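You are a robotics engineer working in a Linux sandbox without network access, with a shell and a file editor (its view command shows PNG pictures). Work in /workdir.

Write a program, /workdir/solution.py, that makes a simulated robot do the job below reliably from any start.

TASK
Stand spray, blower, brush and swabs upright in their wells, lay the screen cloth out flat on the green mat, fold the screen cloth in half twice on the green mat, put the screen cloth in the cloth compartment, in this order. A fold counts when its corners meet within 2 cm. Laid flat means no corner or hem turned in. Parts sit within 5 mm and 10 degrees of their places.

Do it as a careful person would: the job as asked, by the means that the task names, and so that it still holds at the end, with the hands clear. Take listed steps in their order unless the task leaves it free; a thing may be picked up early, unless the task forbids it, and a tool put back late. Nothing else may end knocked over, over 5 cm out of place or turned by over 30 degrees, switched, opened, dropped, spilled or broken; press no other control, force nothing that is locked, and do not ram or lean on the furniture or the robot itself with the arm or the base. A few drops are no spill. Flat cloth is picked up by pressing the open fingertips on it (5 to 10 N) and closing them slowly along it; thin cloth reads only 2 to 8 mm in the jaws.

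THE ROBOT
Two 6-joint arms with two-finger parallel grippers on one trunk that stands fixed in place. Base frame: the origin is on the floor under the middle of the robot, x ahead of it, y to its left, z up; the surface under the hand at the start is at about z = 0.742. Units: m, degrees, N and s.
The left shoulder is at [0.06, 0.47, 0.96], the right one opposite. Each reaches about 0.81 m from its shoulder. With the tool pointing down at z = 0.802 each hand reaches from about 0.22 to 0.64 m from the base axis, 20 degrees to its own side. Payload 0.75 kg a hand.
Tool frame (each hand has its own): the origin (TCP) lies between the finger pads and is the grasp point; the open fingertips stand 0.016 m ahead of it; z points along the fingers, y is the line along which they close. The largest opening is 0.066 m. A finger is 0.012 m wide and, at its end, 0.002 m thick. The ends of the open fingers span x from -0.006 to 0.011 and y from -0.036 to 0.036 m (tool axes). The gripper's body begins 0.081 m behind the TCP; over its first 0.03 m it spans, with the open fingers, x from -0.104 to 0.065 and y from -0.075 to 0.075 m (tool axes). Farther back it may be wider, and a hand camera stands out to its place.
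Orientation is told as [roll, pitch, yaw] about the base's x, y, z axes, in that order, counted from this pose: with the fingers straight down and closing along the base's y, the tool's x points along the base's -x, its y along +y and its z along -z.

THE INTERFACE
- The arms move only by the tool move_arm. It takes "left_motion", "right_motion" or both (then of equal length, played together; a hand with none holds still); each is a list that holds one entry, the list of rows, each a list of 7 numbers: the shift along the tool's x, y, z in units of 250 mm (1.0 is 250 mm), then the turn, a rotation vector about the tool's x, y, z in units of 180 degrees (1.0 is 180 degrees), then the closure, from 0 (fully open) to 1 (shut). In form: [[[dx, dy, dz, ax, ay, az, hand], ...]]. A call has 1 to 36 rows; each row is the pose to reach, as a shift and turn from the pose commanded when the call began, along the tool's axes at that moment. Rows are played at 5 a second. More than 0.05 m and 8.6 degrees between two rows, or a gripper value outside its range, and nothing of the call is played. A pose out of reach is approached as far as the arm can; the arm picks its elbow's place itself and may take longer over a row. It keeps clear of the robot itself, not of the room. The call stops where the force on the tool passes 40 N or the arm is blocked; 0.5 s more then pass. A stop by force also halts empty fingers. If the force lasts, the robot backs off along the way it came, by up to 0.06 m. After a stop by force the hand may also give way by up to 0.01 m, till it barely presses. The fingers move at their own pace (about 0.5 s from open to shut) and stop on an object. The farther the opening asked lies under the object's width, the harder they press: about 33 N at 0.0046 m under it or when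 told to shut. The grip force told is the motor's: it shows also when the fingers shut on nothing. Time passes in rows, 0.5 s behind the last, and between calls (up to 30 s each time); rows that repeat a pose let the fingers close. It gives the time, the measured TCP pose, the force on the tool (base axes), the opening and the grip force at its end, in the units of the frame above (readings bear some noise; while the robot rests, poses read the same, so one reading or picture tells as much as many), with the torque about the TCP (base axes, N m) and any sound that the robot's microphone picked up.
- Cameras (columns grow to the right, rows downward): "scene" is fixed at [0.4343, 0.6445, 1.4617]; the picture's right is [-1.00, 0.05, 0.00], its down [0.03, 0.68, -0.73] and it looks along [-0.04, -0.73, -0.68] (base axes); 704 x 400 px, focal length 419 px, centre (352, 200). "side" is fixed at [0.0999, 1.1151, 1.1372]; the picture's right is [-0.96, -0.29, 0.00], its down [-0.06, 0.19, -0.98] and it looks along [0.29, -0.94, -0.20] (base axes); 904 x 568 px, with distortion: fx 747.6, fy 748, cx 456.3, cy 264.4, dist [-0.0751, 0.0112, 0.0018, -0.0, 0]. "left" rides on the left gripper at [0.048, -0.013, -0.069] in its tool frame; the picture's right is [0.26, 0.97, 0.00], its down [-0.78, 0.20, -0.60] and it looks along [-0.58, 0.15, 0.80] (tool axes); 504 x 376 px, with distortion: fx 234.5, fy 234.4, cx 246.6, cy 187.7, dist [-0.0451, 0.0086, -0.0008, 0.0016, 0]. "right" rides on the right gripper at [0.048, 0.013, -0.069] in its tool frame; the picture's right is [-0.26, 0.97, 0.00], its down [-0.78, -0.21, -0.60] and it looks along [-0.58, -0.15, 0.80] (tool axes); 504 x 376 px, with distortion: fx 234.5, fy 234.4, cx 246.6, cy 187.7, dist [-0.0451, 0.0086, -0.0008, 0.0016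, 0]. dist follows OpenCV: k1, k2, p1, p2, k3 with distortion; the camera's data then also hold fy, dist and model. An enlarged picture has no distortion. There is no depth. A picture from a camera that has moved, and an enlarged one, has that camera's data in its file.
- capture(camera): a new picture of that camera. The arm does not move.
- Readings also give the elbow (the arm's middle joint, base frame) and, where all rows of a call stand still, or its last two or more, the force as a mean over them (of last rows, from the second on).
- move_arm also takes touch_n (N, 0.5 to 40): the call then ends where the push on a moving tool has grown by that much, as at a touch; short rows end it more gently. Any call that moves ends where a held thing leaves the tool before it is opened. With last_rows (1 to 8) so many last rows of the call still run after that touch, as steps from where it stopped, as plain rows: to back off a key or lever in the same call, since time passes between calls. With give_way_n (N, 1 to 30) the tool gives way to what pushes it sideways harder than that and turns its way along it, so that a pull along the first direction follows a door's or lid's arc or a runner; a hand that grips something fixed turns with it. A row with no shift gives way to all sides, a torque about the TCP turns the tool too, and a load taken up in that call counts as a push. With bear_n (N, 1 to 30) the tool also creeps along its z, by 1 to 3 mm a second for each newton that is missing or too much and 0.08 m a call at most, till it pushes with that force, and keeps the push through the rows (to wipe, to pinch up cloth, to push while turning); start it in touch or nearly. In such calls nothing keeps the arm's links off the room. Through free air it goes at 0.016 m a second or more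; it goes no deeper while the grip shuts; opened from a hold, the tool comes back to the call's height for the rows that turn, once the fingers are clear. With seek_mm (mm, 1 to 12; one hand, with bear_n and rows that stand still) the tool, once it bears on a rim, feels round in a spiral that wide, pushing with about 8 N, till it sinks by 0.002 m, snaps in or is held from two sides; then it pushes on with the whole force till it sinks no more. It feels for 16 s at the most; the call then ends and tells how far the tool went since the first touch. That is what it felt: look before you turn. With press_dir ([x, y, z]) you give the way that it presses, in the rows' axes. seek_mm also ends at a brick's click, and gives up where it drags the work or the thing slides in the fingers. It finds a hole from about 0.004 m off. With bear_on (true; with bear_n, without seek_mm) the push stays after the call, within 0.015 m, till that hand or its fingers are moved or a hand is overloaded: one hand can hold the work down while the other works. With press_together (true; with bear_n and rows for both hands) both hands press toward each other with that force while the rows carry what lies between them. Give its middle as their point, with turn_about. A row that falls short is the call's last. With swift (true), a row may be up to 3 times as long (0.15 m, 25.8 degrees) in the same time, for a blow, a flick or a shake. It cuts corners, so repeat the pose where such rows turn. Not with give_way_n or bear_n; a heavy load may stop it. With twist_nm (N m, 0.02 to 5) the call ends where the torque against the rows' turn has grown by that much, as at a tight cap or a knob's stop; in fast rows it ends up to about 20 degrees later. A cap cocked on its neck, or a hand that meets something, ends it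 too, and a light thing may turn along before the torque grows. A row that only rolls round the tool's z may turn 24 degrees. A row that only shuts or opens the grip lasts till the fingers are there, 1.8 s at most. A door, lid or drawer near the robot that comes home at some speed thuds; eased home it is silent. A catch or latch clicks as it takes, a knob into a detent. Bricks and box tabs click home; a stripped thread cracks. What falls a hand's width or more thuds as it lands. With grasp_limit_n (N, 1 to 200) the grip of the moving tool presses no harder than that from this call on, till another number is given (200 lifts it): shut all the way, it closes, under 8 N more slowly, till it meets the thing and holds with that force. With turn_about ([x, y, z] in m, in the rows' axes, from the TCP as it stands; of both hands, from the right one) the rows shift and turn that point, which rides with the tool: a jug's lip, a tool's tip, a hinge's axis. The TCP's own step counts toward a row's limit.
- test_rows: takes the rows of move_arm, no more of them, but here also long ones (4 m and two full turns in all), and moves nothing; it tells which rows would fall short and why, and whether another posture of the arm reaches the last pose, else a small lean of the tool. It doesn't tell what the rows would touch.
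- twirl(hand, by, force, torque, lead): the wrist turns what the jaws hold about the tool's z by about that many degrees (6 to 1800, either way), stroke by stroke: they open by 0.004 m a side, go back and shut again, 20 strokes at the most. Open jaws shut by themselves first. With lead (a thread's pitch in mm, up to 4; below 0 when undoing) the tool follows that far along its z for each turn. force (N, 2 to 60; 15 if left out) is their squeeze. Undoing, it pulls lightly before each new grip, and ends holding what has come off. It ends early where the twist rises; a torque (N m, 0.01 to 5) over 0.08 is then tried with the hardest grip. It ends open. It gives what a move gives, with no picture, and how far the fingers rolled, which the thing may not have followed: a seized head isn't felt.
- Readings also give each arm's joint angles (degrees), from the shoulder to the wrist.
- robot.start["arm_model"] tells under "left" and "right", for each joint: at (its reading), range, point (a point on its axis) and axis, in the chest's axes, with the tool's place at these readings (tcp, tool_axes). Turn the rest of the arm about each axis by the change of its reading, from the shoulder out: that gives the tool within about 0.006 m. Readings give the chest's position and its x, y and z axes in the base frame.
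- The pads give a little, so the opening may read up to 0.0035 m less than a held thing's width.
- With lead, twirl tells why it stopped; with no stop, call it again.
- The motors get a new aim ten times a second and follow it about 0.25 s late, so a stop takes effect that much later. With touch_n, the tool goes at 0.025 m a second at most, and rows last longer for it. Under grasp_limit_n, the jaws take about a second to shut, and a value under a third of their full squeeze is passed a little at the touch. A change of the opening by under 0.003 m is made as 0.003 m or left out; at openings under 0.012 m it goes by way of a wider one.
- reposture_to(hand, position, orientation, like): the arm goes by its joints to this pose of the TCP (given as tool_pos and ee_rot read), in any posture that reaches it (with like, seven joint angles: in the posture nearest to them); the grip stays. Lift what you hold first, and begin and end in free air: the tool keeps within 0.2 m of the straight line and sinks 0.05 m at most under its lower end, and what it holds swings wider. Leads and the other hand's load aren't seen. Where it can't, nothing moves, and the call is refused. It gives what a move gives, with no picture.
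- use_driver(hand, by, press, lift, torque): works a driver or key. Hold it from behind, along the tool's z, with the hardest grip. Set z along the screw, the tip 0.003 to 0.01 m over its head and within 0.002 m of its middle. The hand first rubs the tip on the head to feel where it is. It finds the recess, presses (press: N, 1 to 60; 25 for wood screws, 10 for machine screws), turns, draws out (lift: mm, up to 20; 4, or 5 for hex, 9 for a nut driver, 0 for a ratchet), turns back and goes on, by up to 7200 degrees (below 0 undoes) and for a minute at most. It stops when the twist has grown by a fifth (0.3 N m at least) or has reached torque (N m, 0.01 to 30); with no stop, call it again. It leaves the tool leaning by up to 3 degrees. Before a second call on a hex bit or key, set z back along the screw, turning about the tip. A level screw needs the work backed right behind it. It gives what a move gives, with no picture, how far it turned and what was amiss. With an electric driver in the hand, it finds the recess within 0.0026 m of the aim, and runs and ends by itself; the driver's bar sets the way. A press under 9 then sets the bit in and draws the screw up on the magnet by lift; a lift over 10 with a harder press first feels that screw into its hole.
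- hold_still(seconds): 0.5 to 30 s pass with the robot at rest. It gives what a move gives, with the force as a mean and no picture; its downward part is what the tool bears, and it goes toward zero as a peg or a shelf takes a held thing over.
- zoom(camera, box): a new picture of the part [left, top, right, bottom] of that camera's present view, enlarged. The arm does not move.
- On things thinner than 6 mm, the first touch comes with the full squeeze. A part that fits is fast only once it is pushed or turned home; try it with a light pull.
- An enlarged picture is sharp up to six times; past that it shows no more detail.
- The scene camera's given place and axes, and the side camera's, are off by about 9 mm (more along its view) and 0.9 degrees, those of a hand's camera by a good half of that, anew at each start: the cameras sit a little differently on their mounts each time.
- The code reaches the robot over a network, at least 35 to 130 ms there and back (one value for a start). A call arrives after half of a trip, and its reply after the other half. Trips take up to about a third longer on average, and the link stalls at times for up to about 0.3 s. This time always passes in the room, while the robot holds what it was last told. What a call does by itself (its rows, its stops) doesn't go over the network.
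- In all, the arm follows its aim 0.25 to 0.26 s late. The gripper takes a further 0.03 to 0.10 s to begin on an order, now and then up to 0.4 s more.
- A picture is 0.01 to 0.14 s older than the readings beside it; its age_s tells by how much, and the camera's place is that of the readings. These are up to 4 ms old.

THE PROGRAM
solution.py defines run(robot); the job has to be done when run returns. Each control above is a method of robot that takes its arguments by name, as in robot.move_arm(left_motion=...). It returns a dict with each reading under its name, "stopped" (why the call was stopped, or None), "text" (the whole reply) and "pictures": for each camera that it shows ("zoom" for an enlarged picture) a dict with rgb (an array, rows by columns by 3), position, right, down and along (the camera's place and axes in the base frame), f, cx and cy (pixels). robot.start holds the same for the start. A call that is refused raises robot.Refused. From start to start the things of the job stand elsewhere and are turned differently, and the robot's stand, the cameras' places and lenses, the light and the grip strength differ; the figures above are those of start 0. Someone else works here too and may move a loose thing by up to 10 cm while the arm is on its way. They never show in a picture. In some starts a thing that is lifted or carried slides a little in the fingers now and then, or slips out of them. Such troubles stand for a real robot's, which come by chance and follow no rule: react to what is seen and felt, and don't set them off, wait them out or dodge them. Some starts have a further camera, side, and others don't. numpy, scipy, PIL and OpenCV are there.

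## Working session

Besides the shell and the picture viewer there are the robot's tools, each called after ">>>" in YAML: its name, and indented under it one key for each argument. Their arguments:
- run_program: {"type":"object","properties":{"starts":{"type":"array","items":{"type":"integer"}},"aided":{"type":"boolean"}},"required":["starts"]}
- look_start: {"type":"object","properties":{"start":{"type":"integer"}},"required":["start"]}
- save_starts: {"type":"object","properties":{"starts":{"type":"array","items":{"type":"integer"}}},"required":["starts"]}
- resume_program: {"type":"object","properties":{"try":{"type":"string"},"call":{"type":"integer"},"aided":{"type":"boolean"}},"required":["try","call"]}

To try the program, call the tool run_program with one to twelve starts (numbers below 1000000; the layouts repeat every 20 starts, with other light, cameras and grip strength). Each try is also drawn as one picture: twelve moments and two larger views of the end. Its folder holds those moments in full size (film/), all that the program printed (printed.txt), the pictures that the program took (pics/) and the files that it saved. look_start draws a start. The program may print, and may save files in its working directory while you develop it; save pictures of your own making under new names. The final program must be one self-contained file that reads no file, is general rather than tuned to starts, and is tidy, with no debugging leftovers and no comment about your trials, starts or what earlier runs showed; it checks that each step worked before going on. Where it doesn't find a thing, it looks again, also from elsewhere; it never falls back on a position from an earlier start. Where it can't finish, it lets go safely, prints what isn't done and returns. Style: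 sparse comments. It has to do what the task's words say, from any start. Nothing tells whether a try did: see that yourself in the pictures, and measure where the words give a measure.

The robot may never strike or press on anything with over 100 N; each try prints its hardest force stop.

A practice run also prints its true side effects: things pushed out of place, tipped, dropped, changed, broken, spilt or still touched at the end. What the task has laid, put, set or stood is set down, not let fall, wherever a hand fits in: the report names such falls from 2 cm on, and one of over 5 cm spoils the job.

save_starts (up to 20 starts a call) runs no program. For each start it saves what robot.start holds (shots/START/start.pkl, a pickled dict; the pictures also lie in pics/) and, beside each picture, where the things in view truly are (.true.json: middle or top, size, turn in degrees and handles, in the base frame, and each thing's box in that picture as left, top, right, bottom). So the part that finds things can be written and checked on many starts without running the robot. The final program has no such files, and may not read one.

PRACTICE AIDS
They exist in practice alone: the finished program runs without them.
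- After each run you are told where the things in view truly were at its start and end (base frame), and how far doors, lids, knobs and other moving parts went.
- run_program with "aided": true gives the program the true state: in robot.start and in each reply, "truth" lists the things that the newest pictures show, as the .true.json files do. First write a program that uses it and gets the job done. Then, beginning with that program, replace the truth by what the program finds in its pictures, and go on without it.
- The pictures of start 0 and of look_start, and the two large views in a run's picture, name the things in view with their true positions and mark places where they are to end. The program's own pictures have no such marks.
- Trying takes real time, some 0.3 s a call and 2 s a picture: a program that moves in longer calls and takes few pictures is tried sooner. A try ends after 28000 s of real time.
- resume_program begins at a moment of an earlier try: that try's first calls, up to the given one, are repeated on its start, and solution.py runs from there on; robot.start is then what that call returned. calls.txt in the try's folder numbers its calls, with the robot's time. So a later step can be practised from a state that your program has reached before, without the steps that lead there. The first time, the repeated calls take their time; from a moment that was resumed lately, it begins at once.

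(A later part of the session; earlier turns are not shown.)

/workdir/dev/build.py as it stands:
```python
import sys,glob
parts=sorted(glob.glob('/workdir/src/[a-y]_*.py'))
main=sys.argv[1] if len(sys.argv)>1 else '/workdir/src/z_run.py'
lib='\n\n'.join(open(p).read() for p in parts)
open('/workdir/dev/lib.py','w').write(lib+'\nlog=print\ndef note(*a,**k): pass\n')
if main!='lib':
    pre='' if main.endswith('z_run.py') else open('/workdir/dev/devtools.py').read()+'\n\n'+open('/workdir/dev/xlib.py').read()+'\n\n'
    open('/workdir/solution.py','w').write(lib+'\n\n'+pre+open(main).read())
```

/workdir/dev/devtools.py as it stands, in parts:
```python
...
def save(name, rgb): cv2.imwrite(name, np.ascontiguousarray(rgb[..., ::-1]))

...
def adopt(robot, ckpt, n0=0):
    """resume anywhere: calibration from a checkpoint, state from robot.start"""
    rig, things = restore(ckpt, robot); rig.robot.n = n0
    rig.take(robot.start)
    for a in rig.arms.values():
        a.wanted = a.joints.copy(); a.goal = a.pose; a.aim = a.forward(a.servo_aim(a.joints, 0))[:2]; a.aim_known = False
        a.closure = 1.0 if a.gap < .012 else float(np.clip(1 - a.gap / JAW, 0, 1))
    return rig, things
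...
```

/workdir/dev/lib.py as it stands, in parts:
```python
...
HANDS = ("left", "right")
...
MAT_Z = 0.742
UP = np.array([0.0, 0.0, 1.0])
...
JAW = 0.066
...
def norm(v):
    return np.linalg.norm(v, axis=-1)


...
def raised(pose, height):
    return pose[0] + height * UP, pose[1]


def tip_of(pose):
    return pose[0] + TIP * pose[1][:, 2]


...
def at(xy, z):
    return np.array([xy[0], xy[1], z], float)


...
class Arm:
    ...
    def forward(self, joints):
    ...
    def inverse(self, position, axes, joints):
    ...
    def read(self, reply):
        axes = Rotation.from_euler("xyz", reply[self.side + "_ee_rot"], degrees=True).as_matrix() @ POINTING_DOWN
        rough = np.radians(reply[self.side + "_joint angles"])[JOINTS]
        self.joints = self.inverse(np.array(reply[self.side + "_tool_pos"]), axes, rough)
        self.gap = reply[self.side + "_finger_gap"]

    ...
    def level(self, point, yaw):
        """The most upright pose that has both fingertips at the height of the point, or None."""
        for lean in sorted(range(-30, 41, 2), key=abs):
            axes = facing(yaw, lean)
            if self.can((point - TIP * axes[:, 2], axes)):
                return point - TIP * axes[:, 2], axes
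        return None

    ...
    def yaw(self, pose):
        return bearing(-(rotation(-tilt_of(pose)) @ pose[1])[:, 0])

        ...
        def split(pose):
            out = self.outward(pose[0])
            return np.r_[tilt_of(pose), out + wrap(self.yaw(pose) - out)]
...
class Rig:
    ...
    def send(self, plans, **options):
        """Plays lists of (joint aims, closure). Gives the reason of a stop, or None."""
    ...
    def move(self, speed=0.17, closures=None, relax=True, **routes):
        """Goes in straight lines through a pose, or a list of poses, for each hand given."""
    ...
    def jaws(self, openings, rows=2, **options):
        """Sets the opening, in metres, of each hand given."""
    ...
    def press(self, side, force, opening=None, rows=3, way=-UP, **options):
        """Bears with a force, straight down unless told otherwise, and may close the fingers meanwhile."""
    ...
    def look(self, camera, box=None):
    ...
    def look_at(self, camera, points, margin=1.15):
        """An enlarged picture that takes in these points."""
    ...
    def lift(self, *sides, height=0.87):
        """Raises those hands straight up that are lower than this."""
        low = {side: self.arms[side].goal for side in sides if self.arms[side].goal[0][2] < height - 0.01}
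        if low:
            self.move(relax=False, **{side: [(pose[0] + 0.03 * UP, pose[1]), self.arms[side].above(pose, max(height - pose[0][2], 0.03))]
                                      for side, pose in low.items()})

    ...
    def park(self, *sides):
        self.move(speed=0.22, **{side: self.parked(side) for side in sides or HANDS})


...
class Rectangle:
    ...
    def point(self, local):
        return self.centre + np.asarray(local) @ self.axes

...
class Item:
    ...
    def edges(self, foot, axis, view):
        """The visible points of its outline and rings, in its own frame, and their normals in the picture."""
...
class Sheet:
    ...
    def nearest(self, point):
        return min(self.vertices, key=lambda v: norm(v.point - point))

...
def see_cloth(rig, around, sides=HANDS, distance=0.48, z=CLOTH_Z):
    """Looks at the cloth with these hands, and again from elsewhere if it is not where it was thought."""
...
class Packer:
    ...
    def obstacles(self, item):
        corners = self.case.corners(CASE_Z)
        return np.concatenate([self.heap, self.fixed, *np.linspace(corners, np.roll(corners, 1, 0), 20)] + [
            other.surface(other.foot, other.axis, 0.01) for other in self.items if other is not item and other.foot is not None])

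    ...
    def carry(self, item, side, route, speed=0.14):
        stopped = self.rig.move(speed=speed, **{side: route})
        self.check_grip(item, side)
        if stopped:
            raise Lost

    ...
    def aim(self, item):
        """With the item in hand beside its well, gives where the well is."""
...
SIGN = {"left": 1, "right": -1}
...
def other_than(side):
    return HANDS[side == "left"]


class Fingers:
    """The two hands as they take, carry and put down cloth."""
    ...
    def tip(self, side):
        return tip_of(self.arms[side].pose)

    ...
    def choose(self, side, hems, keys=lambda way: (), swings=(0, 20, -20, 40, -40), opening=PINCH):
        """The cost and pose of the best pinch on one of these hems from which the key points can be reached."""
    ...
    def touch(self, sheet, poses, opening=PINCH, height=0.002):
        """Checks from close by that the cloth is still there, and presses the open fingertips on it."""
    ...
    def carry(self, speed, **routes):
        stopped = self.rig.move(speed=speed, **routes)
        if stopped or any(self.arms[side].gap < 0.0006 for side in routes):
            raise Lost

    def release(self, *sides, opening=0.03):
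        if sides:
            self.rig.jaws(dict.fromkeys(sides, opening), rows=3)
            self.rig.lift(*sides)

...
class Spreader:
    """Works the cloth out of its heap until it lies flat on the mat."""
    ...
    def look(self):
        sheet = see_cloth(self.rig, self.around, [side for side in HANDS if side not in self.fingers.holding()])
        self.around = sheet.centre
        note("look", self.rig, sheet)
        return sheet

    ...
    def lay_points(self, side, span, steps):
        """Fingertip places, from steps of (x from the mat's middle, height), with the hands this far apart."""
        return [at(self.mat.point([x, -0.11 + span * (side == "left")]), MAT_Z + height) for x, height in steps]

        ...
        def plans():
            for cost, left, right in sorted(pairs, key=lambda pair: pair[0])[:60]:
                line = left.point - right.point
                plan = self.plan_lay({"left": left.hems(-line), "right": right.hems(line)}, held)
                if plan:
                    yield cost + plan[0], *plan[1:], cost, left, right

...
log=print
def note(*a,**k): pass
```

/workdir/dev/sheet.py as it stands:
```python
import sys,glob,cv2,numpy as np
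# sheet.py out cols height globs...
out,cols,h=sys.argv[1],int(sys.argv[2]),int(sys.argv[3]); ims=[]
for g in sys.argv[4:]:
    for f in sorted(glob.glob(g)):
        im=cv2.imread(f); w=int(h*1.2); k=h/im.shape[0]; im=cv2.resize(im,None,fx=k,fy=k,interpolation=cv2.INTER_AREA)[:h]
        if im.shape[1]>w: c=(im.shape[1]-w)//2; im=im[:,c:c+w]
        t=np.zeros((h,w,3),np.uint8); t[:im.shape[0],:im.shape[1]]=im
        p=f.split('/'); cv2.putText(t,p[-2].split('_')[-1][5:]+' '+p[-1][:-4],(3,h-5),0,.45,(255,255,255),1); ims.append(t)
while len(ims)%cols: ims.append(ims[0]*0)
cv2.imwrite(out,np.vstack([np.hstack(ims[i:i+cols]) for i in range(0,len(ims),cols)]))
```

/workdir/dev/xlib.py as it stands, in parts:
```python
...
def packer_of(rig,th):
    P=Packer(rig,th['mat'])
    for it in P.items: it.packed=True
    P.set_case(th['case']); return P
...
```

```bash
cd /workdir; grep -v note: runs/041_start32/log.txt | cut -c1-230; python3 dev/sheet.py tmp/m1.png 3 190 'runs/041_start32/t0*.png'
```

```text
   [340] move_arm stopped: stopped in row 3 (right hand): the held thing left the tool; the commanded pose is now the measured one
TRIAL t00 end -1 inner 0.023 open 0.046 F 7 rows 6 tilt 2.5 {'left': [2.5], 'right': [2.7]} [2.8, 2.5] gap [0.0018, 0.0077] [0.0018, 0.0] lean [2, 2] w 36
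slide None [ 0.463 -0.095  0.759] [ 0.465 -0.1    0.759] [-18.6, -14.5, 8.8]
slid [ 0.421 -0.099] [ 0.44  -0.091] 0.0
TRIAL t01 end -1 inner 0.023 open 0.046 F 7 rows 6 tilt 0 {'left': [0.3, 0.3, 0.3], 'right': [0.3, 0.3, -0.0]} [0.2, -0.1] gap [0.0051, 0.007] [0.0018, 0.0018] lean [0, 0] w 120
TRIAL t02 end -1 inner 0.05 open 0.046 F 7 rows 6 tilt 0 {'left': [0.3, 0.3, 0.1], 'right': [-0.1]} [0.0, 0.3] gap [0.0062, 0.0086] [0.0022, 0.0018] lean [0, 0] w 184
slide None [ 0.46  -0.096  0.759] [ 0.463 -0.101  0.759] [-18.9, -12.7, 8.6]
slid [ 0.415 -0.096] [ 0.435 -0.087] -1.9665069580078125
TRIAL t03 end -1 inner 0.05 open 0.046 F 7 rows 6 tilt 1.5 {'left': [1.7], 'right': [1.7]} [2.0, 1.8] gap [0.0022, 0.0019] [0.0022, 0.0019] lean [1, 2] w 245
slide None [ 0.462 -0.096  0.759] [ 0.465 -0.1    0.759] [-14.0, -8.0, 9.4]
slid [ 0.426 -0.087] [ 0.441 -0.089] -1.9870758056640625
TRIAL t04 end -1 inner 0.05 open 0.046 F 7 rows 6 tilt -1.5 {'left': [-1.0, -1.0, -1.4], 'right': [-1.0, -1.1, -1.6]} [-1.7, -1.8] gap [0.0062, 0.0021] [0.0022, 0.0018] lean [2, 2] w 325
TRIAL t05 end -1 inner 0.04 open 0.046 F 7 rows 6 tilt 2 {'left': [1.8], 'right': [2.2]} [2.5, 2.7] gap [0.0077, 0.0062] [0.0022, 0.0018] lean [2, 2] w 384
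slide None [ 0.463 -0.095  0.759] [ 0.465 -0.099  0.759] [-17.2, -12.0, 8.8]
slid [ 0.426 -0.087] [ 0.444 -0.092] 0.00021856605599168688
TRIAL t06 end -1 inner 0.04 open 0.046 F 7 rows 6 tilt 0 {'left': [0.4, 0.4, -0.1], 'right': [0.1]} [-0.4, -0.1] gap [0.0026, 0.0078] [0.0026, 0.0018] lean [0, 0] w 447
TRIAL t07 end -1 inner 0.034 open 0.03 F 7 rows 6 tilt 0 {'left': [0.2], 'right': [0.3, -0.1]} [-0.0, -0.2] gap [0.0062, 0.0032] [0.0038, 0.0014] lean [0, 0] w 491
slide None [ 0.464 -0.098  0.759] [ 0.466 -0.1    0.759] [-17.9, -13.4, 5.8]
slid [ 0.427 -0.089] [ 0.445 -0.093] 2.0249814987182617
TRIAL t08 end -1 inner 0.034 open 0.03 F 7 rows 6 tilt 1.5 {'left': [1.7], 'right': [1.8, 1.7]} [1.5, 1.8] gap [0.0043, 0.0037] [0.0021, 0.0016] lean [2, 2] w 562
```

View /workdir/tmp/m1.png

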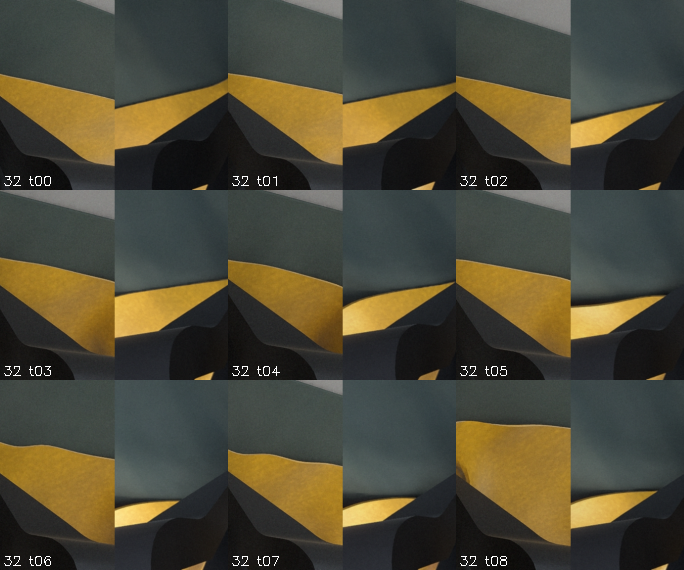

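```bash
cd /workdir; cat dev/sheet.py; cat > dev/grid.py <<'E'
import sys,glob,cv2,numpy as np
out,cols,h=sys.argv[1],int(sys.argv[2]),int(sys.argv[3]); ims=[]
for g in sys.argv[4:]:
    for f in sorted(glob.glob(g)):
        im=cv2.imread(f); im=cv2.resize(im,(round(im.shape[1]*h/im.shape[0]),h),interpolation=cv2.INTER_AREA)
        cv2.putText(im,f.split('start')[-1][:-4].replace('/',' '),(3,h-5),0,.45,(255,255,255),1); ims.append(im)
w=max(i.shape[1] for i in ims); ims=[np.pad(i,((0,0),(0,w-i.shape[1]),(0,0))) for i in ims]
while len(ims)%cols: ims.append(ims[0]*0)
cv2.imwrite(out,np.vstack([np.hstack(ims[k:k+cols]) for k in range(0,len(ims),cols)]))
E
python3 dev/grid.py tmp/m1.png 3 400 runs/039_start32/n4[46]_look.png runs/039_start30/n5[246]_look.png runs/039_start31/n52_look.png; grep -h -E "n4[46]_look" runs/039_start32/log.txt | cut -c1-170;  grep -h -E "n5[246]_look" runs/039_start30/log.txt | cut -c1-170
```

```text
import sys,glob,cv2,numpy as np
# sheet.py out cols height globs...
out,cols,h=sys.argv[1],int(sys.argv[2]),int(sys.argv[3]); ims=[]
for g in sys.argv[4:]:
    for f in sorted(glob.glob(g)):
        im=cv2.imread(f); w=int(h*1.2); k=h/im.shape[0]; im=cv2.resize(im,None,fx=k,fy=k,interpolation=cv2.INTER_AREA)[:h]
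        if im.shape[1]>w: c=(im.shape[1]-w)//2; im=im[:,c:c+w]
        t=np.zeros((h,w,3),np.uint8); t[:im.shape[0],:im.shape[1]]=im
        p=f.split('/'); cv2.putText(t,p[-2].split('_')[-1][5:]+' '+p[-1][:-4],(3,h-5),0,.45,(255,255,255),1); ims.append(t)
while len(ims)%cols: ims.append(ims[0]*0)
cv2.imwrite(out,np.vstack([np.hstack(ims[i:i+cols]) for i in range(0,len(ims),cols)]))
n44_look c 296 t 518.8 w 537 [[0.295, 0.055, 0.744], [0.322, -0.236, 0.755], [0.598, -0.224, 0.762], [0.59, 0.06, 0.747]] 0.96 [0.0659, 0.0659] ('area 1.000', [0.3, 0.297
n46_look c 323 t 566.6 w 598 [[0.586, 0.051, 0.744], [0.592, -0.242, 0.743], [0.3, -0.254, 0.743], [0.294, 0.04, 0.743]] 1.0 [0.0658, 0.0659] ('area 1.038', [0.303, 0.302
n52_look c 386 t 708.0 w 866 [[0.59, -0.239, 0.751], [0.576, 0.036, 0.743], [0.303, 0.057, 0.743], [0.298, -0.231, 0.743]] 0.98 [0.0659, 0.0659] ('area 1.020', [0.303, 0.
n54_look c 412 t 759.9 w 935 [[0.315, -0.259, 0.743], [0.305, 0.028, 0.745], [0.587, 0.053, 0.743], [0.598, -0.231, 0.753]] 0.99 [0.0659, 0.0659] ('area 1.030', [0.299, 0
n56_look c 441 t 810.8 w 1005 [[0.591, -0.241, 0.746], [0.583, 0.043, 0.751], [0.3, 0.058, 0.743], [0.297, -0.234, 0.743]] 1.0 [0.0659, 0.0659] ('area 1.044', [0.3, 0.298
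```

View /workdir/tmp/m1.png

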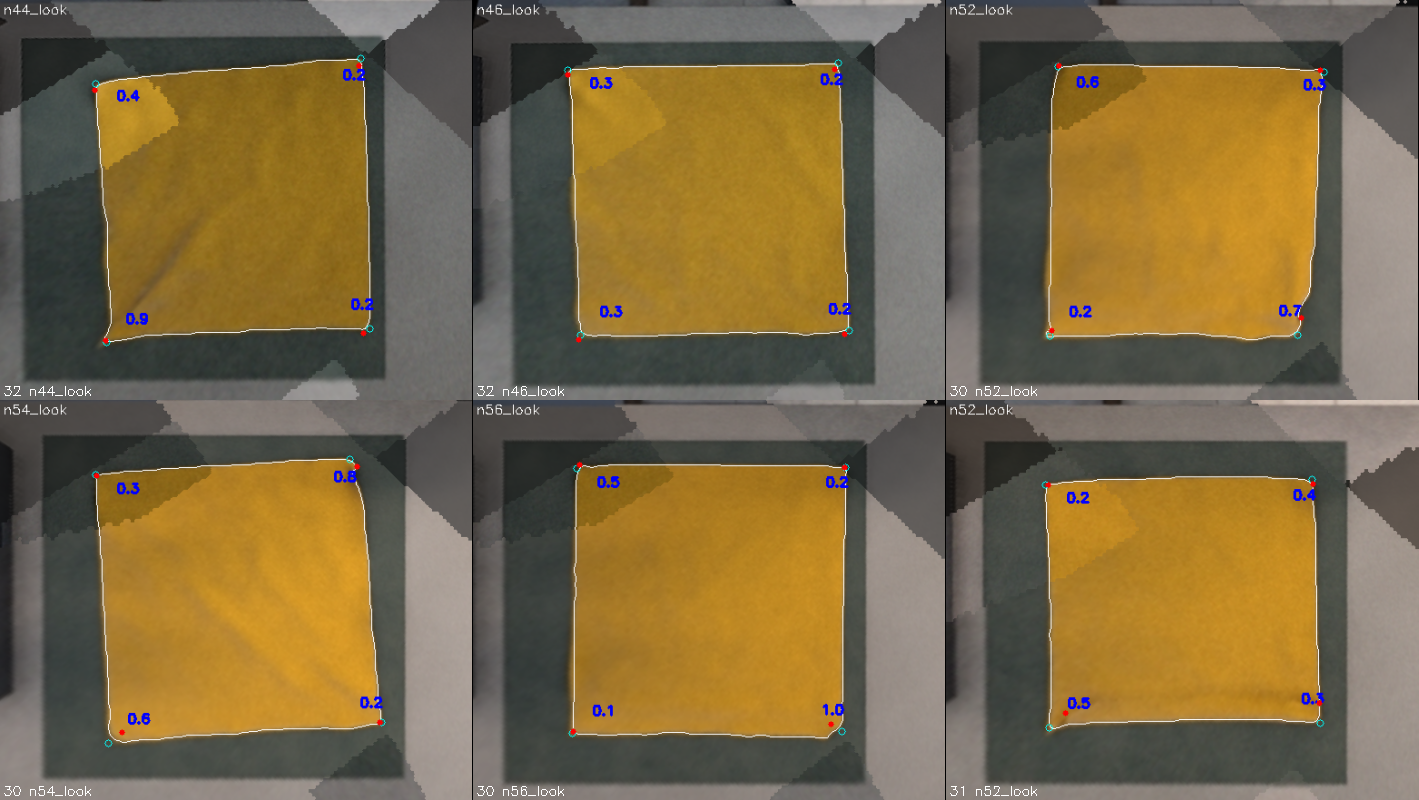

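```bash
cd /workdir; cat > dev/x21.py <<'E'
def own(rig, s, r=.035):
    return cv2.resize(rig.look_at(s, tip_of(rig.arms[s].pose) + r * np.array(list(itertools.product((-1, 1), repeat=3))) * [1, 1, .5], 1.0).rgb, (300, 224), interpolation=cv2.INTER_AREA)
def trial(rig, F, name, s, p, way, inner, opening, steps):
    pose = F.choose(s, [(0, p + way * (inner - opening / 2), way)], swings=(0,), opening=opening)[1]
    F.touch(None, {s: pose}, opening); a = rig.arms[s]; ims = [own(rig, s)]; gaps = []
    for o in steps:
        rig.press(s, 7, o, rows=2); ims.append(own(rig, s)); gaps.append((a.gap, rig.reply[s + '_finger_force']))
    g = a.goal; rig.move(speed=.05, **{s: raised(g, .002)}); gaps.append(a.gap); ims.append(own(rig, s))
    rig.move(speed=.08, **{s: raised(g, .03)}); gaps.append(a.gap)
    save(name + '.png', np.hstack(ims)); log(name, s, inner, gaps)
    rig.move(speed=.08, **{s: (g[0] + at(way * .02, .004), g[1])}); F.release(s)
def run(robot):
  try:
    rig, th = adopt(robot, '/workdir/runs/039_start32/items.ckpt', 323); mat = th['mat']; P = packer_of(rig, th)
    F = Fingers(rig, P.obstacles(None)); c = np.array([.44, -.1]); X = np.array([1., 0]); Y = np.array([0, 1.])
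    for k, (s, spot, way) in enumerate([('right', (-1, -.92), X), ('left', (-1, .92), X), ('right', (-1, -.3), X), ('left', (0, 1), -Y)]):
        sheet = see_cloth(rig, c); rig.park(other_than(s)); p = sheet.box.point(sheet.box.size / 2 * spot); p = sheet.outline[norm(sheet.outline - p).argmin()]
        trial(rig, F, 't%02d' % k, s, p, way, .023, .046, (.02, .011, 0))
  except Exception: log(traceback.format_exc())
E
python3 dev/build.py dev/x21.py
```

```text
(no output)
```

>>> resume_program:
  try: "039_start32"
  call: 323

```text
start 32: the program ran to its end; ended at 699 s after 107 calls; force stops 0; side effects: none; picture: runs/042_start32/film.png
truly, at the start (base frame, m): spray bottle middle [0.671, 0.18, 0.799], turned -5.0 degrees; air blower middle [0.531, 0.235, 0.802], turned -98.0 degrees; dust brush middle [0.54, 0.17, 0.795], turned -102.0 degrees; swab tube middle [0.41, 0.357, 0.784], turned 119.0 degrees; screen cloth middle [0.33, 0.152, 0.759], its own corners [[0.305, 0.256, 0.741], [0.335, 0.163, 0.741], [0.421, 0.034, 0.743], [0.272, 0.184, 0.772]], 20% lying open; green mat top [0.46, -0.12, 0.742], turned 90.0 degrees; cloth compartment top [0.386, -0.455, 0.744], turned -90.0 degrees; kit case middle [0.42, -0.455, 0.754], turned -90.0 degrees; network lead middle [0.376, 0.45, 0.743]
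truly, at the end (base frame, m): spray bottle middle [0.522, -0.381, 0.803], turned -52.0 degrees; air blower middle [0.521, -0.436, 0.806], turned -113.0 degrees; dust brush middle [0.522, -0.489, 0.799], turned -126.0 degrees; swab tube middle [0.52, -0.532, 0.788], turned 78.0 degrees; screen cloth middle [0.423, -0.1, 0.744], its own corners [[0.57, 0.048, 0.745], [0.567, -0.246, 0.743], [0.28, -0.246, 0.743], [0.295, 0.029, 0.743]], 100% lying open; green mat top [0.46, -0.12, 0.742], turned 90.0 degrees; cloth compartment top [0.386, -0.455, 0.744], turned -90.0 degrees; kit case middle [0.42, -0.455, 0.754], turned -90.0 degrees
```

```bash
cd /workdir; grep -v note: runs/042_start32/log.txt | cut -c1-230; python3 dev/grid.py tmp/m1.png 1 224 'runs/042_start32/t0*.png'
```

```text
t00 right 0.023 [(0.0208, 2.4), (0.0107, 0.1), (0.0003, 30.5), 0.0003, 0.0003]
   [367] move_arm stopped: stopped in row 2 (left hand): the held thing left the tool; the commanded pose is now the measured one
t01 left 0.023 [(0.0203, 3.2), (0.0142, 0.1), (0.0013, 29.6), 0.0011, 0.0011]
   [400] move_arm stopped: stopped in row 3 (right hand): the held thing left the tool; the commanded pose is now the measured one
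t02 right 0.023 [(0.0202, 1.7), (0.0126, 9.7), (0.0008, 3.2), 0.0, 0.0]
   [422] move_arm stopped: stopped in row 1 (left hand): the held thing left the tool; the commanded pose is now the measured one
t03 left 0.023 [(0.0202, 1.0), (0.0126, 7.8), (0.0051, 0.1), 0.0, 0.0]
```

View /workdir/tmp/m1.png

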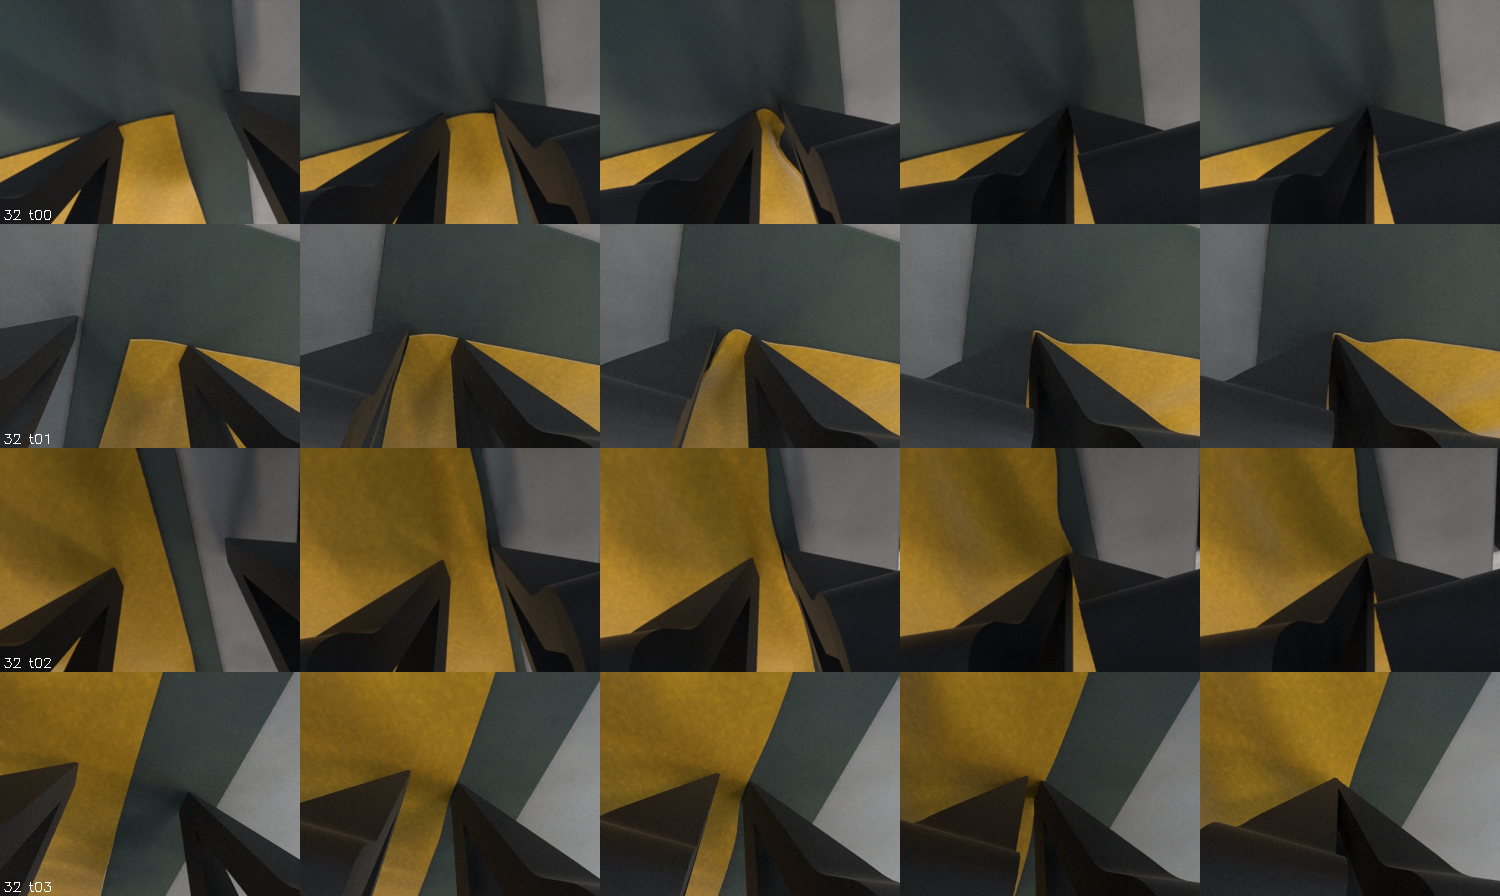

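```bash
cd /workdir
cat > dev/x22.py <<'E'
X = np.array([1., 0]); Y = np.array([0, 1.])
def own(rig, s, r=.045):
    return cv2.resize(rig.look_at(s, tip_of(rig.arms[s].pose) + r * np.array(list(itertools.product((-1, 1), repeat=3))) * [1, 1, .5], 1.0).rgb, (300, 224), interpolation=cv2.INTER_AREA)
def shut2(F, sides, opening, follow=None, force=7):
    rig = F.rig
    for s in sides:
        for r in (6, 2, 2):
            if not rig.press(s, force, 0.0, rows=r): break
    g = {s: rig.arms[s].goal for s in sides}; g0 = [rig.arms[s].gap for s in sides]
    rig.move(speed=.05, **{s: raised(g[s], .003) for s in sides})
    rig.move(speed=.08, **{s: raised(g[s], .025) for s in sides}); log('shut', g0, [rig.arms[s].gap for s in sides])
def unpinch(F, side, way, opening, force=3):
    rig = F.rig; arm = rig.arms[side]; rig.press(side, force, rows=4)
    p, ax = arm.aim; c0 = arm.closure
    plan = [(arm.inverse(p - at(way, 0) * opening / 2 * t, ax, arm.wanted), c0 + (1 - opening / JAW - c0) * t) for t in np.arange(1, 9) / 8]
    t0 = tip_of(arm.pose); r = rig.send({side: plan}, bear_n=force, press_dir=(-UP @ ax).tolist())
    arm.aim = (at(arm.aim[0], arm.forward(arm.joints)[0][2]), arm.aim[1]); arm.goal, arm.wanted, arm.aim_known = arm.pose, arm.joints, False
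    log('unpinch', side, r, tip_of(arm.pose) - t0, arm.gap)
def near_lay(rig, F, S, name, inner, opening, along=.014):
    sheet = S.look(); box = sheet.box; poses = {}; mat = S.mat
    for side, sign in SIGN.items():
        v = sheet.nearest(box.point(box.size / 2 * (-1, sign))); i = int(np.argmax(np.array(v.normals) @ X)); way = v.normals[i]
        poses[side] = F.choose(side, [(0, v.point + along * v.edges[i] + way * (inner - opening / 2), way)], swings=(0,), opening=opening)[1]
    F.touch(None, poses, opening); shut2(F, HANDS, opening); ims = [own(rig, s) for s in HANDS]
    yaws = {s: round(rig.arms[s].yaw(poses[s]) / 90) * 90 for s in HANDS}; span = norm(F.tip('left') - F.tip('right')); ell = .294 - inner
    def routes(steps): return {s: [F.pose(s, p, p[2], yaws[s]) for p in S.lay_points(s, span, steps)] for s in HANDS}
    F.carry(.17, **routes([(-.08, .12), (.1, ell + .03)]))
    rig.press('right', 2, rows=8, way=-at(Y, 0)); span = norm(F.tip('left') - F.tip('right')) - .002; log('span', span); note('hung', rig)
    end = .14 - ell
    F.carry(.17, **routes([(.19, ell + .025)])); F.carry(.14, **routes([(.145, ell - .007), (end + .038, .045), (end, .012), (end, .004)])); ims += [own(rig, s) for s in HANDS]
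    for s in HANDS: unpinch(F, s, X, opening + .008)
    ims += [own(rig, s) for s in HANDS]; rig.lift(*HANDS); save(name + '.png', np.hstack(ims))
def spine_fold(rig, F, S, name, opening=.04, inset=.014):
    sheet = S.look(); box = sheet.box; poses = {}
    for side, sign in SIGN.items():
        a, b = (sheet.nearest(box.point(box.size / 2 * (x, sign))).point for x in (-1, 1))
        poses[side] = F.choose(side, [(0, (a + b) / 2 - sign * inset * box.axes[1], box.axes[0])], swings=(0,), opening=opening)[1]
    F.touch(None, poses, opening); shut2(F, HANDS, opening); ims = [own(rig, s) for s in HANDS]; note('tent', rig)
    yaws = {s: round(rig.arms[s].yaw(poses[s]) / 90) * 90 for s in HANDS}; span = norm(F.tip('left') - F.tip('right')); ell = .147 - opening / 2
    def routes(steps): return {s: [F.pose(s, p, p[2], yaws[s]) for p in S.lay_points(s, span, steps)] for s in HANDS}
    F.carry(.12, **routes([(0, ell + .03)])); rig.press('right', 2, rows=8, way=-at(Y, 0)); span = norm(F.tip('left') - F.tip('right')) - .002; note('hung', rig)
    F.carry(.12, **routes([(.07, ell + .02), (.02, ell - .005), (.02 - ell + .02, .04), (.02 - ell - .02, .012)])); ims += [own(rig, s) for s in HANDS]
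    rig.jaws(dict.fromkeys(HANDS, .03), rows=3); ims += [own(rig, s) for s in HANDS]; rig.lift(*HANDS); save(name + '.png', np.hstack(ims))
    S.look()
def run(robot):
  try:
    rig, th = adopt(robot, '/workdir/runs/039_start32/items.ckpt', 323); mat = th['mat']; P = packer_of(rig, th)
    F = Fingers(rig, P.obstacles(None)); S = Spreader(F, mat); S.around = np.array([.44, -.1])
    near_lay(rig, F, S, 't00', .046, .036); spine_fold(rig, F, S, 't01')
  except Exception: log(traceback.format_exc())
E
python3 dev/build.py dev/x22.py
```

```text
(no output)
```

>>> resume_program:
  try: "039_start32"
  call: 323
  aided: true

```text
start 32: the program ran to its end; ended at 667 s after 79 calls; force stops 0; side effects: none; picture: runs/043_start32/film.png
truly, at the start (base frame, m): spray bottle middle [0.671, 0.18, 0.799], turned -5.0 degrees; air blower middle [0.531, 0.235, 0.802], turned -98.0 degrees; dust brush middle [0.54, 0.17, 0.795], turned -102.0 degrees; swab tube middle [0.41, 0.357, 0.784], turned 119.0 degrees; screen cloth middle [0.33, 0.152, 0.759], its own corners [[0.305, 0.256, 0.741], [0.335, 0.163, 0.741], [0.421, 0.034, 0.743], [0.272, 0.184, 0.772]], 20% lying open; green mat top [0.46, -0.12, 0.742], turned 90.0 degrees; cloth compartment top [0.386, -0.455, 0.744], turned -90.0 degrees; kit case middle [0.42, -0.455, 0.754], turned -90.0 degrees; network lead middle [0.376, 0.45, 0.743]
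truly, at the end (base frame, m): spray bottle middle [0.522, -0.381, 0.803], turned -52.0 degrees; air blower middle [0.521, -0.436, 0.806], turned -113.0 degrees; dust brush middle [0.522, -0.489, 0.799], turned -126.0 degrees; swab tube middle [0.52, -0.532, 0.788], turned 78.0 degrees; screen cloth middle [0.393, -0.099, 0.745], its own corners [[0.464, 0.041, 0.747], [0.442, -0.252, 0.743], [0.47, -0.241, 0.749], [0.458, 0.055, 0.743]], 53% lying open; green mat top [0.46, -0.12, 0.742], turned 90.0 degrees; cloth compartment top [0.386, -0.455, 0.744], turned -90.0 degrees
```

```bash
cd /workdir; grep -v note: runs/043_start32/log.txt | cut -c1-230; python3 dev/grid.py tmp/m2.png 1 187 'runs/043_start32/t0*.png';  python3 dev/sheet.py tmp/m3.png 5 250 'runs/043_start32/n0[2-9]*.png'; cat > dev/vs.py <<'E'
import sys,cv2,numpy as np
ims=[cv2.imread(f) for f in sys.argv[2:]]; w=max(i.shape[1] for i in ims)
cv2.imwrite(sys.argv[1],np.vstack([np.pad(i,((0,0),(0,w-i.shape[1]),(0,0))) for i in ims]))
E
python3 dev/vs.py tmp/m1.png tmp/m2.png tmp/m3.png
```

```text
n01_look c 329 t 569.8 w 4 [[0.586, 0.051, 0.744], [0.592, -0.242, 0.743], [0.3, -0.254, 0.743], [0.294, 0.04, 0.743]] 1.0 [0.0658, 0.0659] ('area 1.037', [0.302, 0.305])
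shut [0.0022, 0.0022] [0.0022, 0.0022]
span 0.2744010081763989
n02_hung c 349 t 601.6 w 61 [[0.578, 0.066, 0.779], [0.559, -0.222, 0.761], [0.559, -0.243, 0.996], [0.561, 0.044, 1.004]] 0.07 [0.0022, 0.0022] 
unpinch left None [-0.008 -0.001 -0.001] 0.043
unpinch right None [-0.017 -0.    -0.009] 0.0446
n03_look c 368 t 623.5 w 106 [[0.601, 0.06, 0.745], [0.603, -0.234, 0.743], [0.356, -0.237, 0.743], [0.308, 0.052, 0.743]] 0.93 [0.0659, 0.0659] ('area 0.965', [0.299, 0.297])
shut [0.0022, 0.0022] [0.0022, 0.0022]
n04_tent c 384 t 647.6 w 142 [[0.587, 0.06, 0.746], [0.586, -0.235, 0.743], [0.359, -0.237, 0.743], [0.334, 0.056, 0.743]] 0.83 [0.0022, 0.0022] 
n05_hung c 389 t 654.1 w 158 [[0.465, 0.035, 0.764], [0.462, -0.257, 0.775], [0.463, -0.247, 0.748], [0.463, 0.046, 0.767]] 0.09 [0.0022, 0.0022] 
n06_look c 402 t 666.5 w 185 [[0.464, 0.041, 0.747], [0.442, -0.252, 0.743], [0.47, -0.241, 0.749], [0.458, 0.055, 0.743]] 0.53 [0.0659, 0.0659] ('area 0.535', [0.164, 0.311])
```

View /workdir/tmp/m1.png

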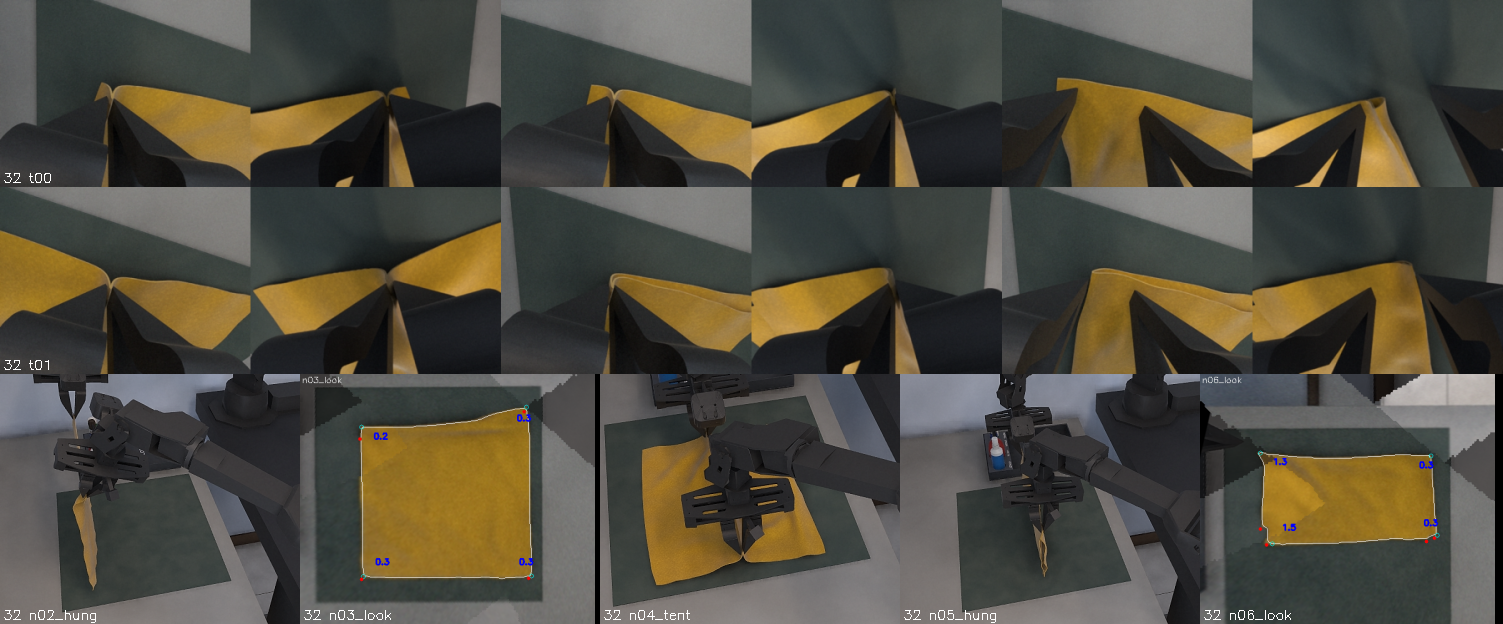

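```bash
cd /workdir; python3 - <<'E'
s=open('dev/x22.py').read()
s=s[:s.index('def run(')]+'''
def unpinch2(F, ways, opening, travel, force):
    rig = F.rig; plans = {}; t0 = {}
    for s in ways: rig.press(s, force, rows=4)
    for s, way in ways.items():
        arm = rig.arms[s]; p, ax = arm.aim; c0 = arm.closure; t0[s] = tip_of(arm.pose)
        plans[s] = [(arm.inverse(p - at(way, 0) * travel * t, ax, arm.wanted), c0 + (1 - opening / JAW - c0) * min(1, 1.3 * t)) for t in np.arange(1, 11) / 10]
    r = rig.send(plans)
    for s in ways:
        arm = rig.arms[s]; arm.goal, arm.wanted, arm.aim_known = arm.pose, arm.joints, False
        log('unpinch', s, r, tip_of(arm.pose) - t0[s], arm.gap, rig.reply[s + '_contact_force'])
def pleat_lay(rig, F, S, name, end, flap, opening, inset=.011):
    sheet = S.look(); box = sheet.box; poses = {}; mat = S.mat
    for side, sign in SIGN.items():
        v = sheet.nearest(box.point(box.size / 2 * (end, sign))); i = int(np.argmax(np.array(v.edges) @ (-sign * Y))); way = v.edges[i]
        poses[side] = F.choose(side, [(0, v.point + (inset + .002) * v.normals[i] + way * (flap + .002 + opening / 2), way)], swings=(0,), opening=opening)[1]
    F.touch(None, poses, opening); shut2(F, HANDS, opening); ims = [own(rig, s) for s in HANDS]
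    yaws = {s: round(rig.arms[s].yaw(poses[s]) / 90) * 90 for s in HANDS}; span = norm(F.tip('left') - F.tip('right')); ell = .275; log('yaws', yaws, span)
    def routes(steps): return {s: [F.pose(s, at(mat.point([-end * x, .025 + SIGN[s] * span / 2]), 0), MAT_Z + h, yaws[s]) for x, h in steps] for s in HANDS}
    F.carry(.17, **routes([(-.08, .12), (.1, ell + .03)]))
    rig.press('right', 2, rows=8, way=-at(Y, 0)); span = norm(F.tip('left') - F.tip('right')) - .002; log('span', span); note('hung', rig)
    e = .147 - ell - .008
    F.carry(.17, **routes([(.19, ell + .025)])); F.carry(.14, **routes([(.15, ell - .007), (e + .038, .045), (e, .022)]))
    span -= .016; rig.move(speed=.05, **{s: rig.arms[s].level(at(tip_of(r[0]), MAT_Z + .004), yaws[s]) for s, r in routes([(e, .004)]).items()}); ims += [own(rig, s) for s in HANDS]
    unpinch2(F, {s: -SIGN[s] * Y for s in HANDS}, opening + .006, opening / 2 + .02, 2)
    ims += [own(rig, s) for s in HANDS]; rig.lift(*HANDS); save(name + '.png', np.hstack(ims))
def run(robot):
  try:
    rig, th = adopt(robot, '/workdir/runs/039_start32/items.ckpt', 323); mat = th['mat']; P = packer_of(rig, th)
    F = Fingers(rig, P.obstacles(None)); S = Spreader(F, mat); S.around = np.array([.44, -.1])
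    pleat_lay(rig, F, S, 't00', -1, .018, .032); pleat_lay(rig, F, S, 't01', 1, .018, .032); spine_fold(rig, F, S, 't02')
  except Exception: log(traceback.format_exc())
'''
open('dev/x23.py','w').write(s)
E
python3 dev/build.py dev/x23.py; cat > dev/show.sh <<'E'
#!/bin/bash
cd /workdir; d=$(ls -d runs/$1_*); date; grep -v note: $d/log.txt | cut -c1-200; python3 dev/grid.py tmp/m2.png 1 187 "$d/t0*.png";  python3 dev/sheet.py tmp/m3.png ${3:-6} ${4:-208} "$d/${2:-n0[2-9]*}.png"; python3 dev/vs.py tmp/m1.png tmp/m2.png tmp/m3.png
E
chmod +x dev/show.sh
```

```text
(no output)
```

>>> resume_program:
  try: "039_start32"
  call: 323
  aided: true

```text
start 32: the program ran to its end; ended at 597 s after 24 calls; force stops 0; side effects: care cloth is still touched; picture: runs/044_start32/film.png
truly, at the start (base frame, m): spray bottle middle [0.671, 0.18, 0.799], turned -5.0 degrees; air blower middle [0.531, 0.235, 0.802], turned -98.0 degrees; dust brush middle [0.54, 0.17, 0.795], turned -102.0 degrees; swab tube middle [0.41, 0.357, 0.784], turned 119.0 degrees; screen cloth middle [0.33, 0.152, 0.759], its own corners [[0.305, 0.256, 0.741], [0.335, 0.163, 0.741], [0.421, 0.034, 0.743], [0.272, 0.184, 0.772]], 20% lying open; green mat top [0.46, -0.12, 0.742], turned 90.0 degrees; cloth compartment top [0.386, -0.455, 0.744], turned -90.0 degrees; kit case middle [0.42, -0.455, 0.754], turned -90.0 degrees; network lead middle [0.376, 0.45, 0.743]
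truly, at the end (base frame, m): spray bottle middle [0.522, -0.381, 0.803], turned -52.0 degrees; air blower middle [0.521, -0.436, 0.806], turned -113.0 degrees; dust brush middle [0.522, -0.489, 0.799], turned -126.0 degrees; swab tube middle [0.52, -0.532, 0.788], turned 78.0 degrees; screen cloth middle [0.568, -0.192, 0.86], its own corners [[0.533, -0.061, 0.743], [0.535, -0.245, 0.772], [0.538, -0.203, 1.032], [0.532, -0.235, 0.805]], 18% lying open; green mat top [0.46, -0.12, 0.742], turned 90.0 degrees; cloth compartment top [0.386, -0.455, 0.744], turned -90.0 degrees; kit case middle [0.42, -0.455, 0.754], turned -90.0 degrees
```

```bash
cd /workdir; dev/show.sh 044
```

```text
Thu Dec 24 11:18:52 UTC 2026
n01_look c 329 t 569.8 w 4 [[0.586, 0.051, 0.744], [0.592, -0.242, 0.743], [0.3, -0.254, 0.743], [0.294, 0.04, 0.743]] 1.0 [0.0658, 0.0659] ('area 1.037', [0.302, 0.303])
   [342] move_arm stopped: stopped in row 4 (left hand): the held thing left the tool; the commanded pose is now the measured one
shut [0.0, 0.0086] [0.0, 0.0019]
yaws {'left': 0, 'right': 0} 0.2271685956505237
Traceback (most recent call last):
  File "solution.py", line 2156, in run
    pleat_lay(rig, F, S, 't00', -1, .018, .032); pleat_lay(rig, F, S, 't01', 1, .018, .032); spine_fold(rig, F, S, 't02')
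    ~~~~~~~~~^^^^^^^^^^^^^^^^^^^^^^^^^^^^^^^^^^
  File "solution.py", line 2145, in pleat_lay
    F.carry(.17, **routes([(-.08, .12), (.1, ell + .03)]))
    ~~~~~~~^^^^^^^^^^^^^^^^^^^^^^^^^^^^^^^^^^^^^^^^^^^^^^^
  File "solution.py", line 1662, in carry
    raise Lost
<run_path>.Lost
Traceback (most recent call last):
  File "/workdir/dev/grid.py", line 7, in <module>
    w=max(i.shape[1] for i in ims); ims=[np.pad(i,((0,0),(0,w-i.shape[1]),(0,0))) for i in ims]
ValueError: max() iterable argument is empty
Traceback (most recent call last):
  File "/workdir/dev/sheet.py", line 11, in <module>
    cv2.imwrite(out,np.vstack([np.hstack(ims[i:i+cols]) for i in range(0,len(ims),cols)]))
                    ~~~~~~~~~^^^^^^^^^^^^^^^^^^^^^^^^^^^^^^^^^^^^^^^^^^^^^^^^^^^^^^^^^^^^
ValueError: need at least one array to concatenate
```

View /workdir/tmp/m1.png

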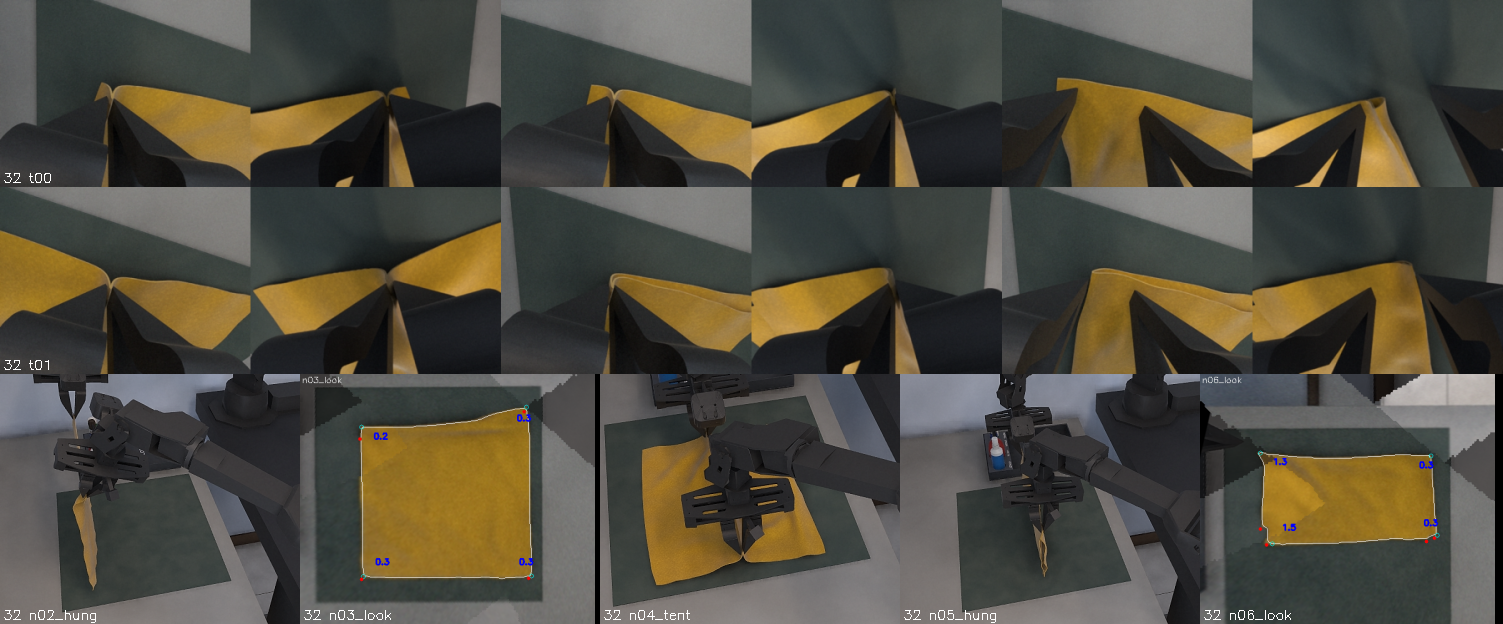

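```bash
cd /workdir
python3 dev/sheet.py tmp/m1.png 5 250 'runs/039_start25/n[345][0-9]_look.png' runs/039_start29/n37_look.png
```

```text
(no output)
```

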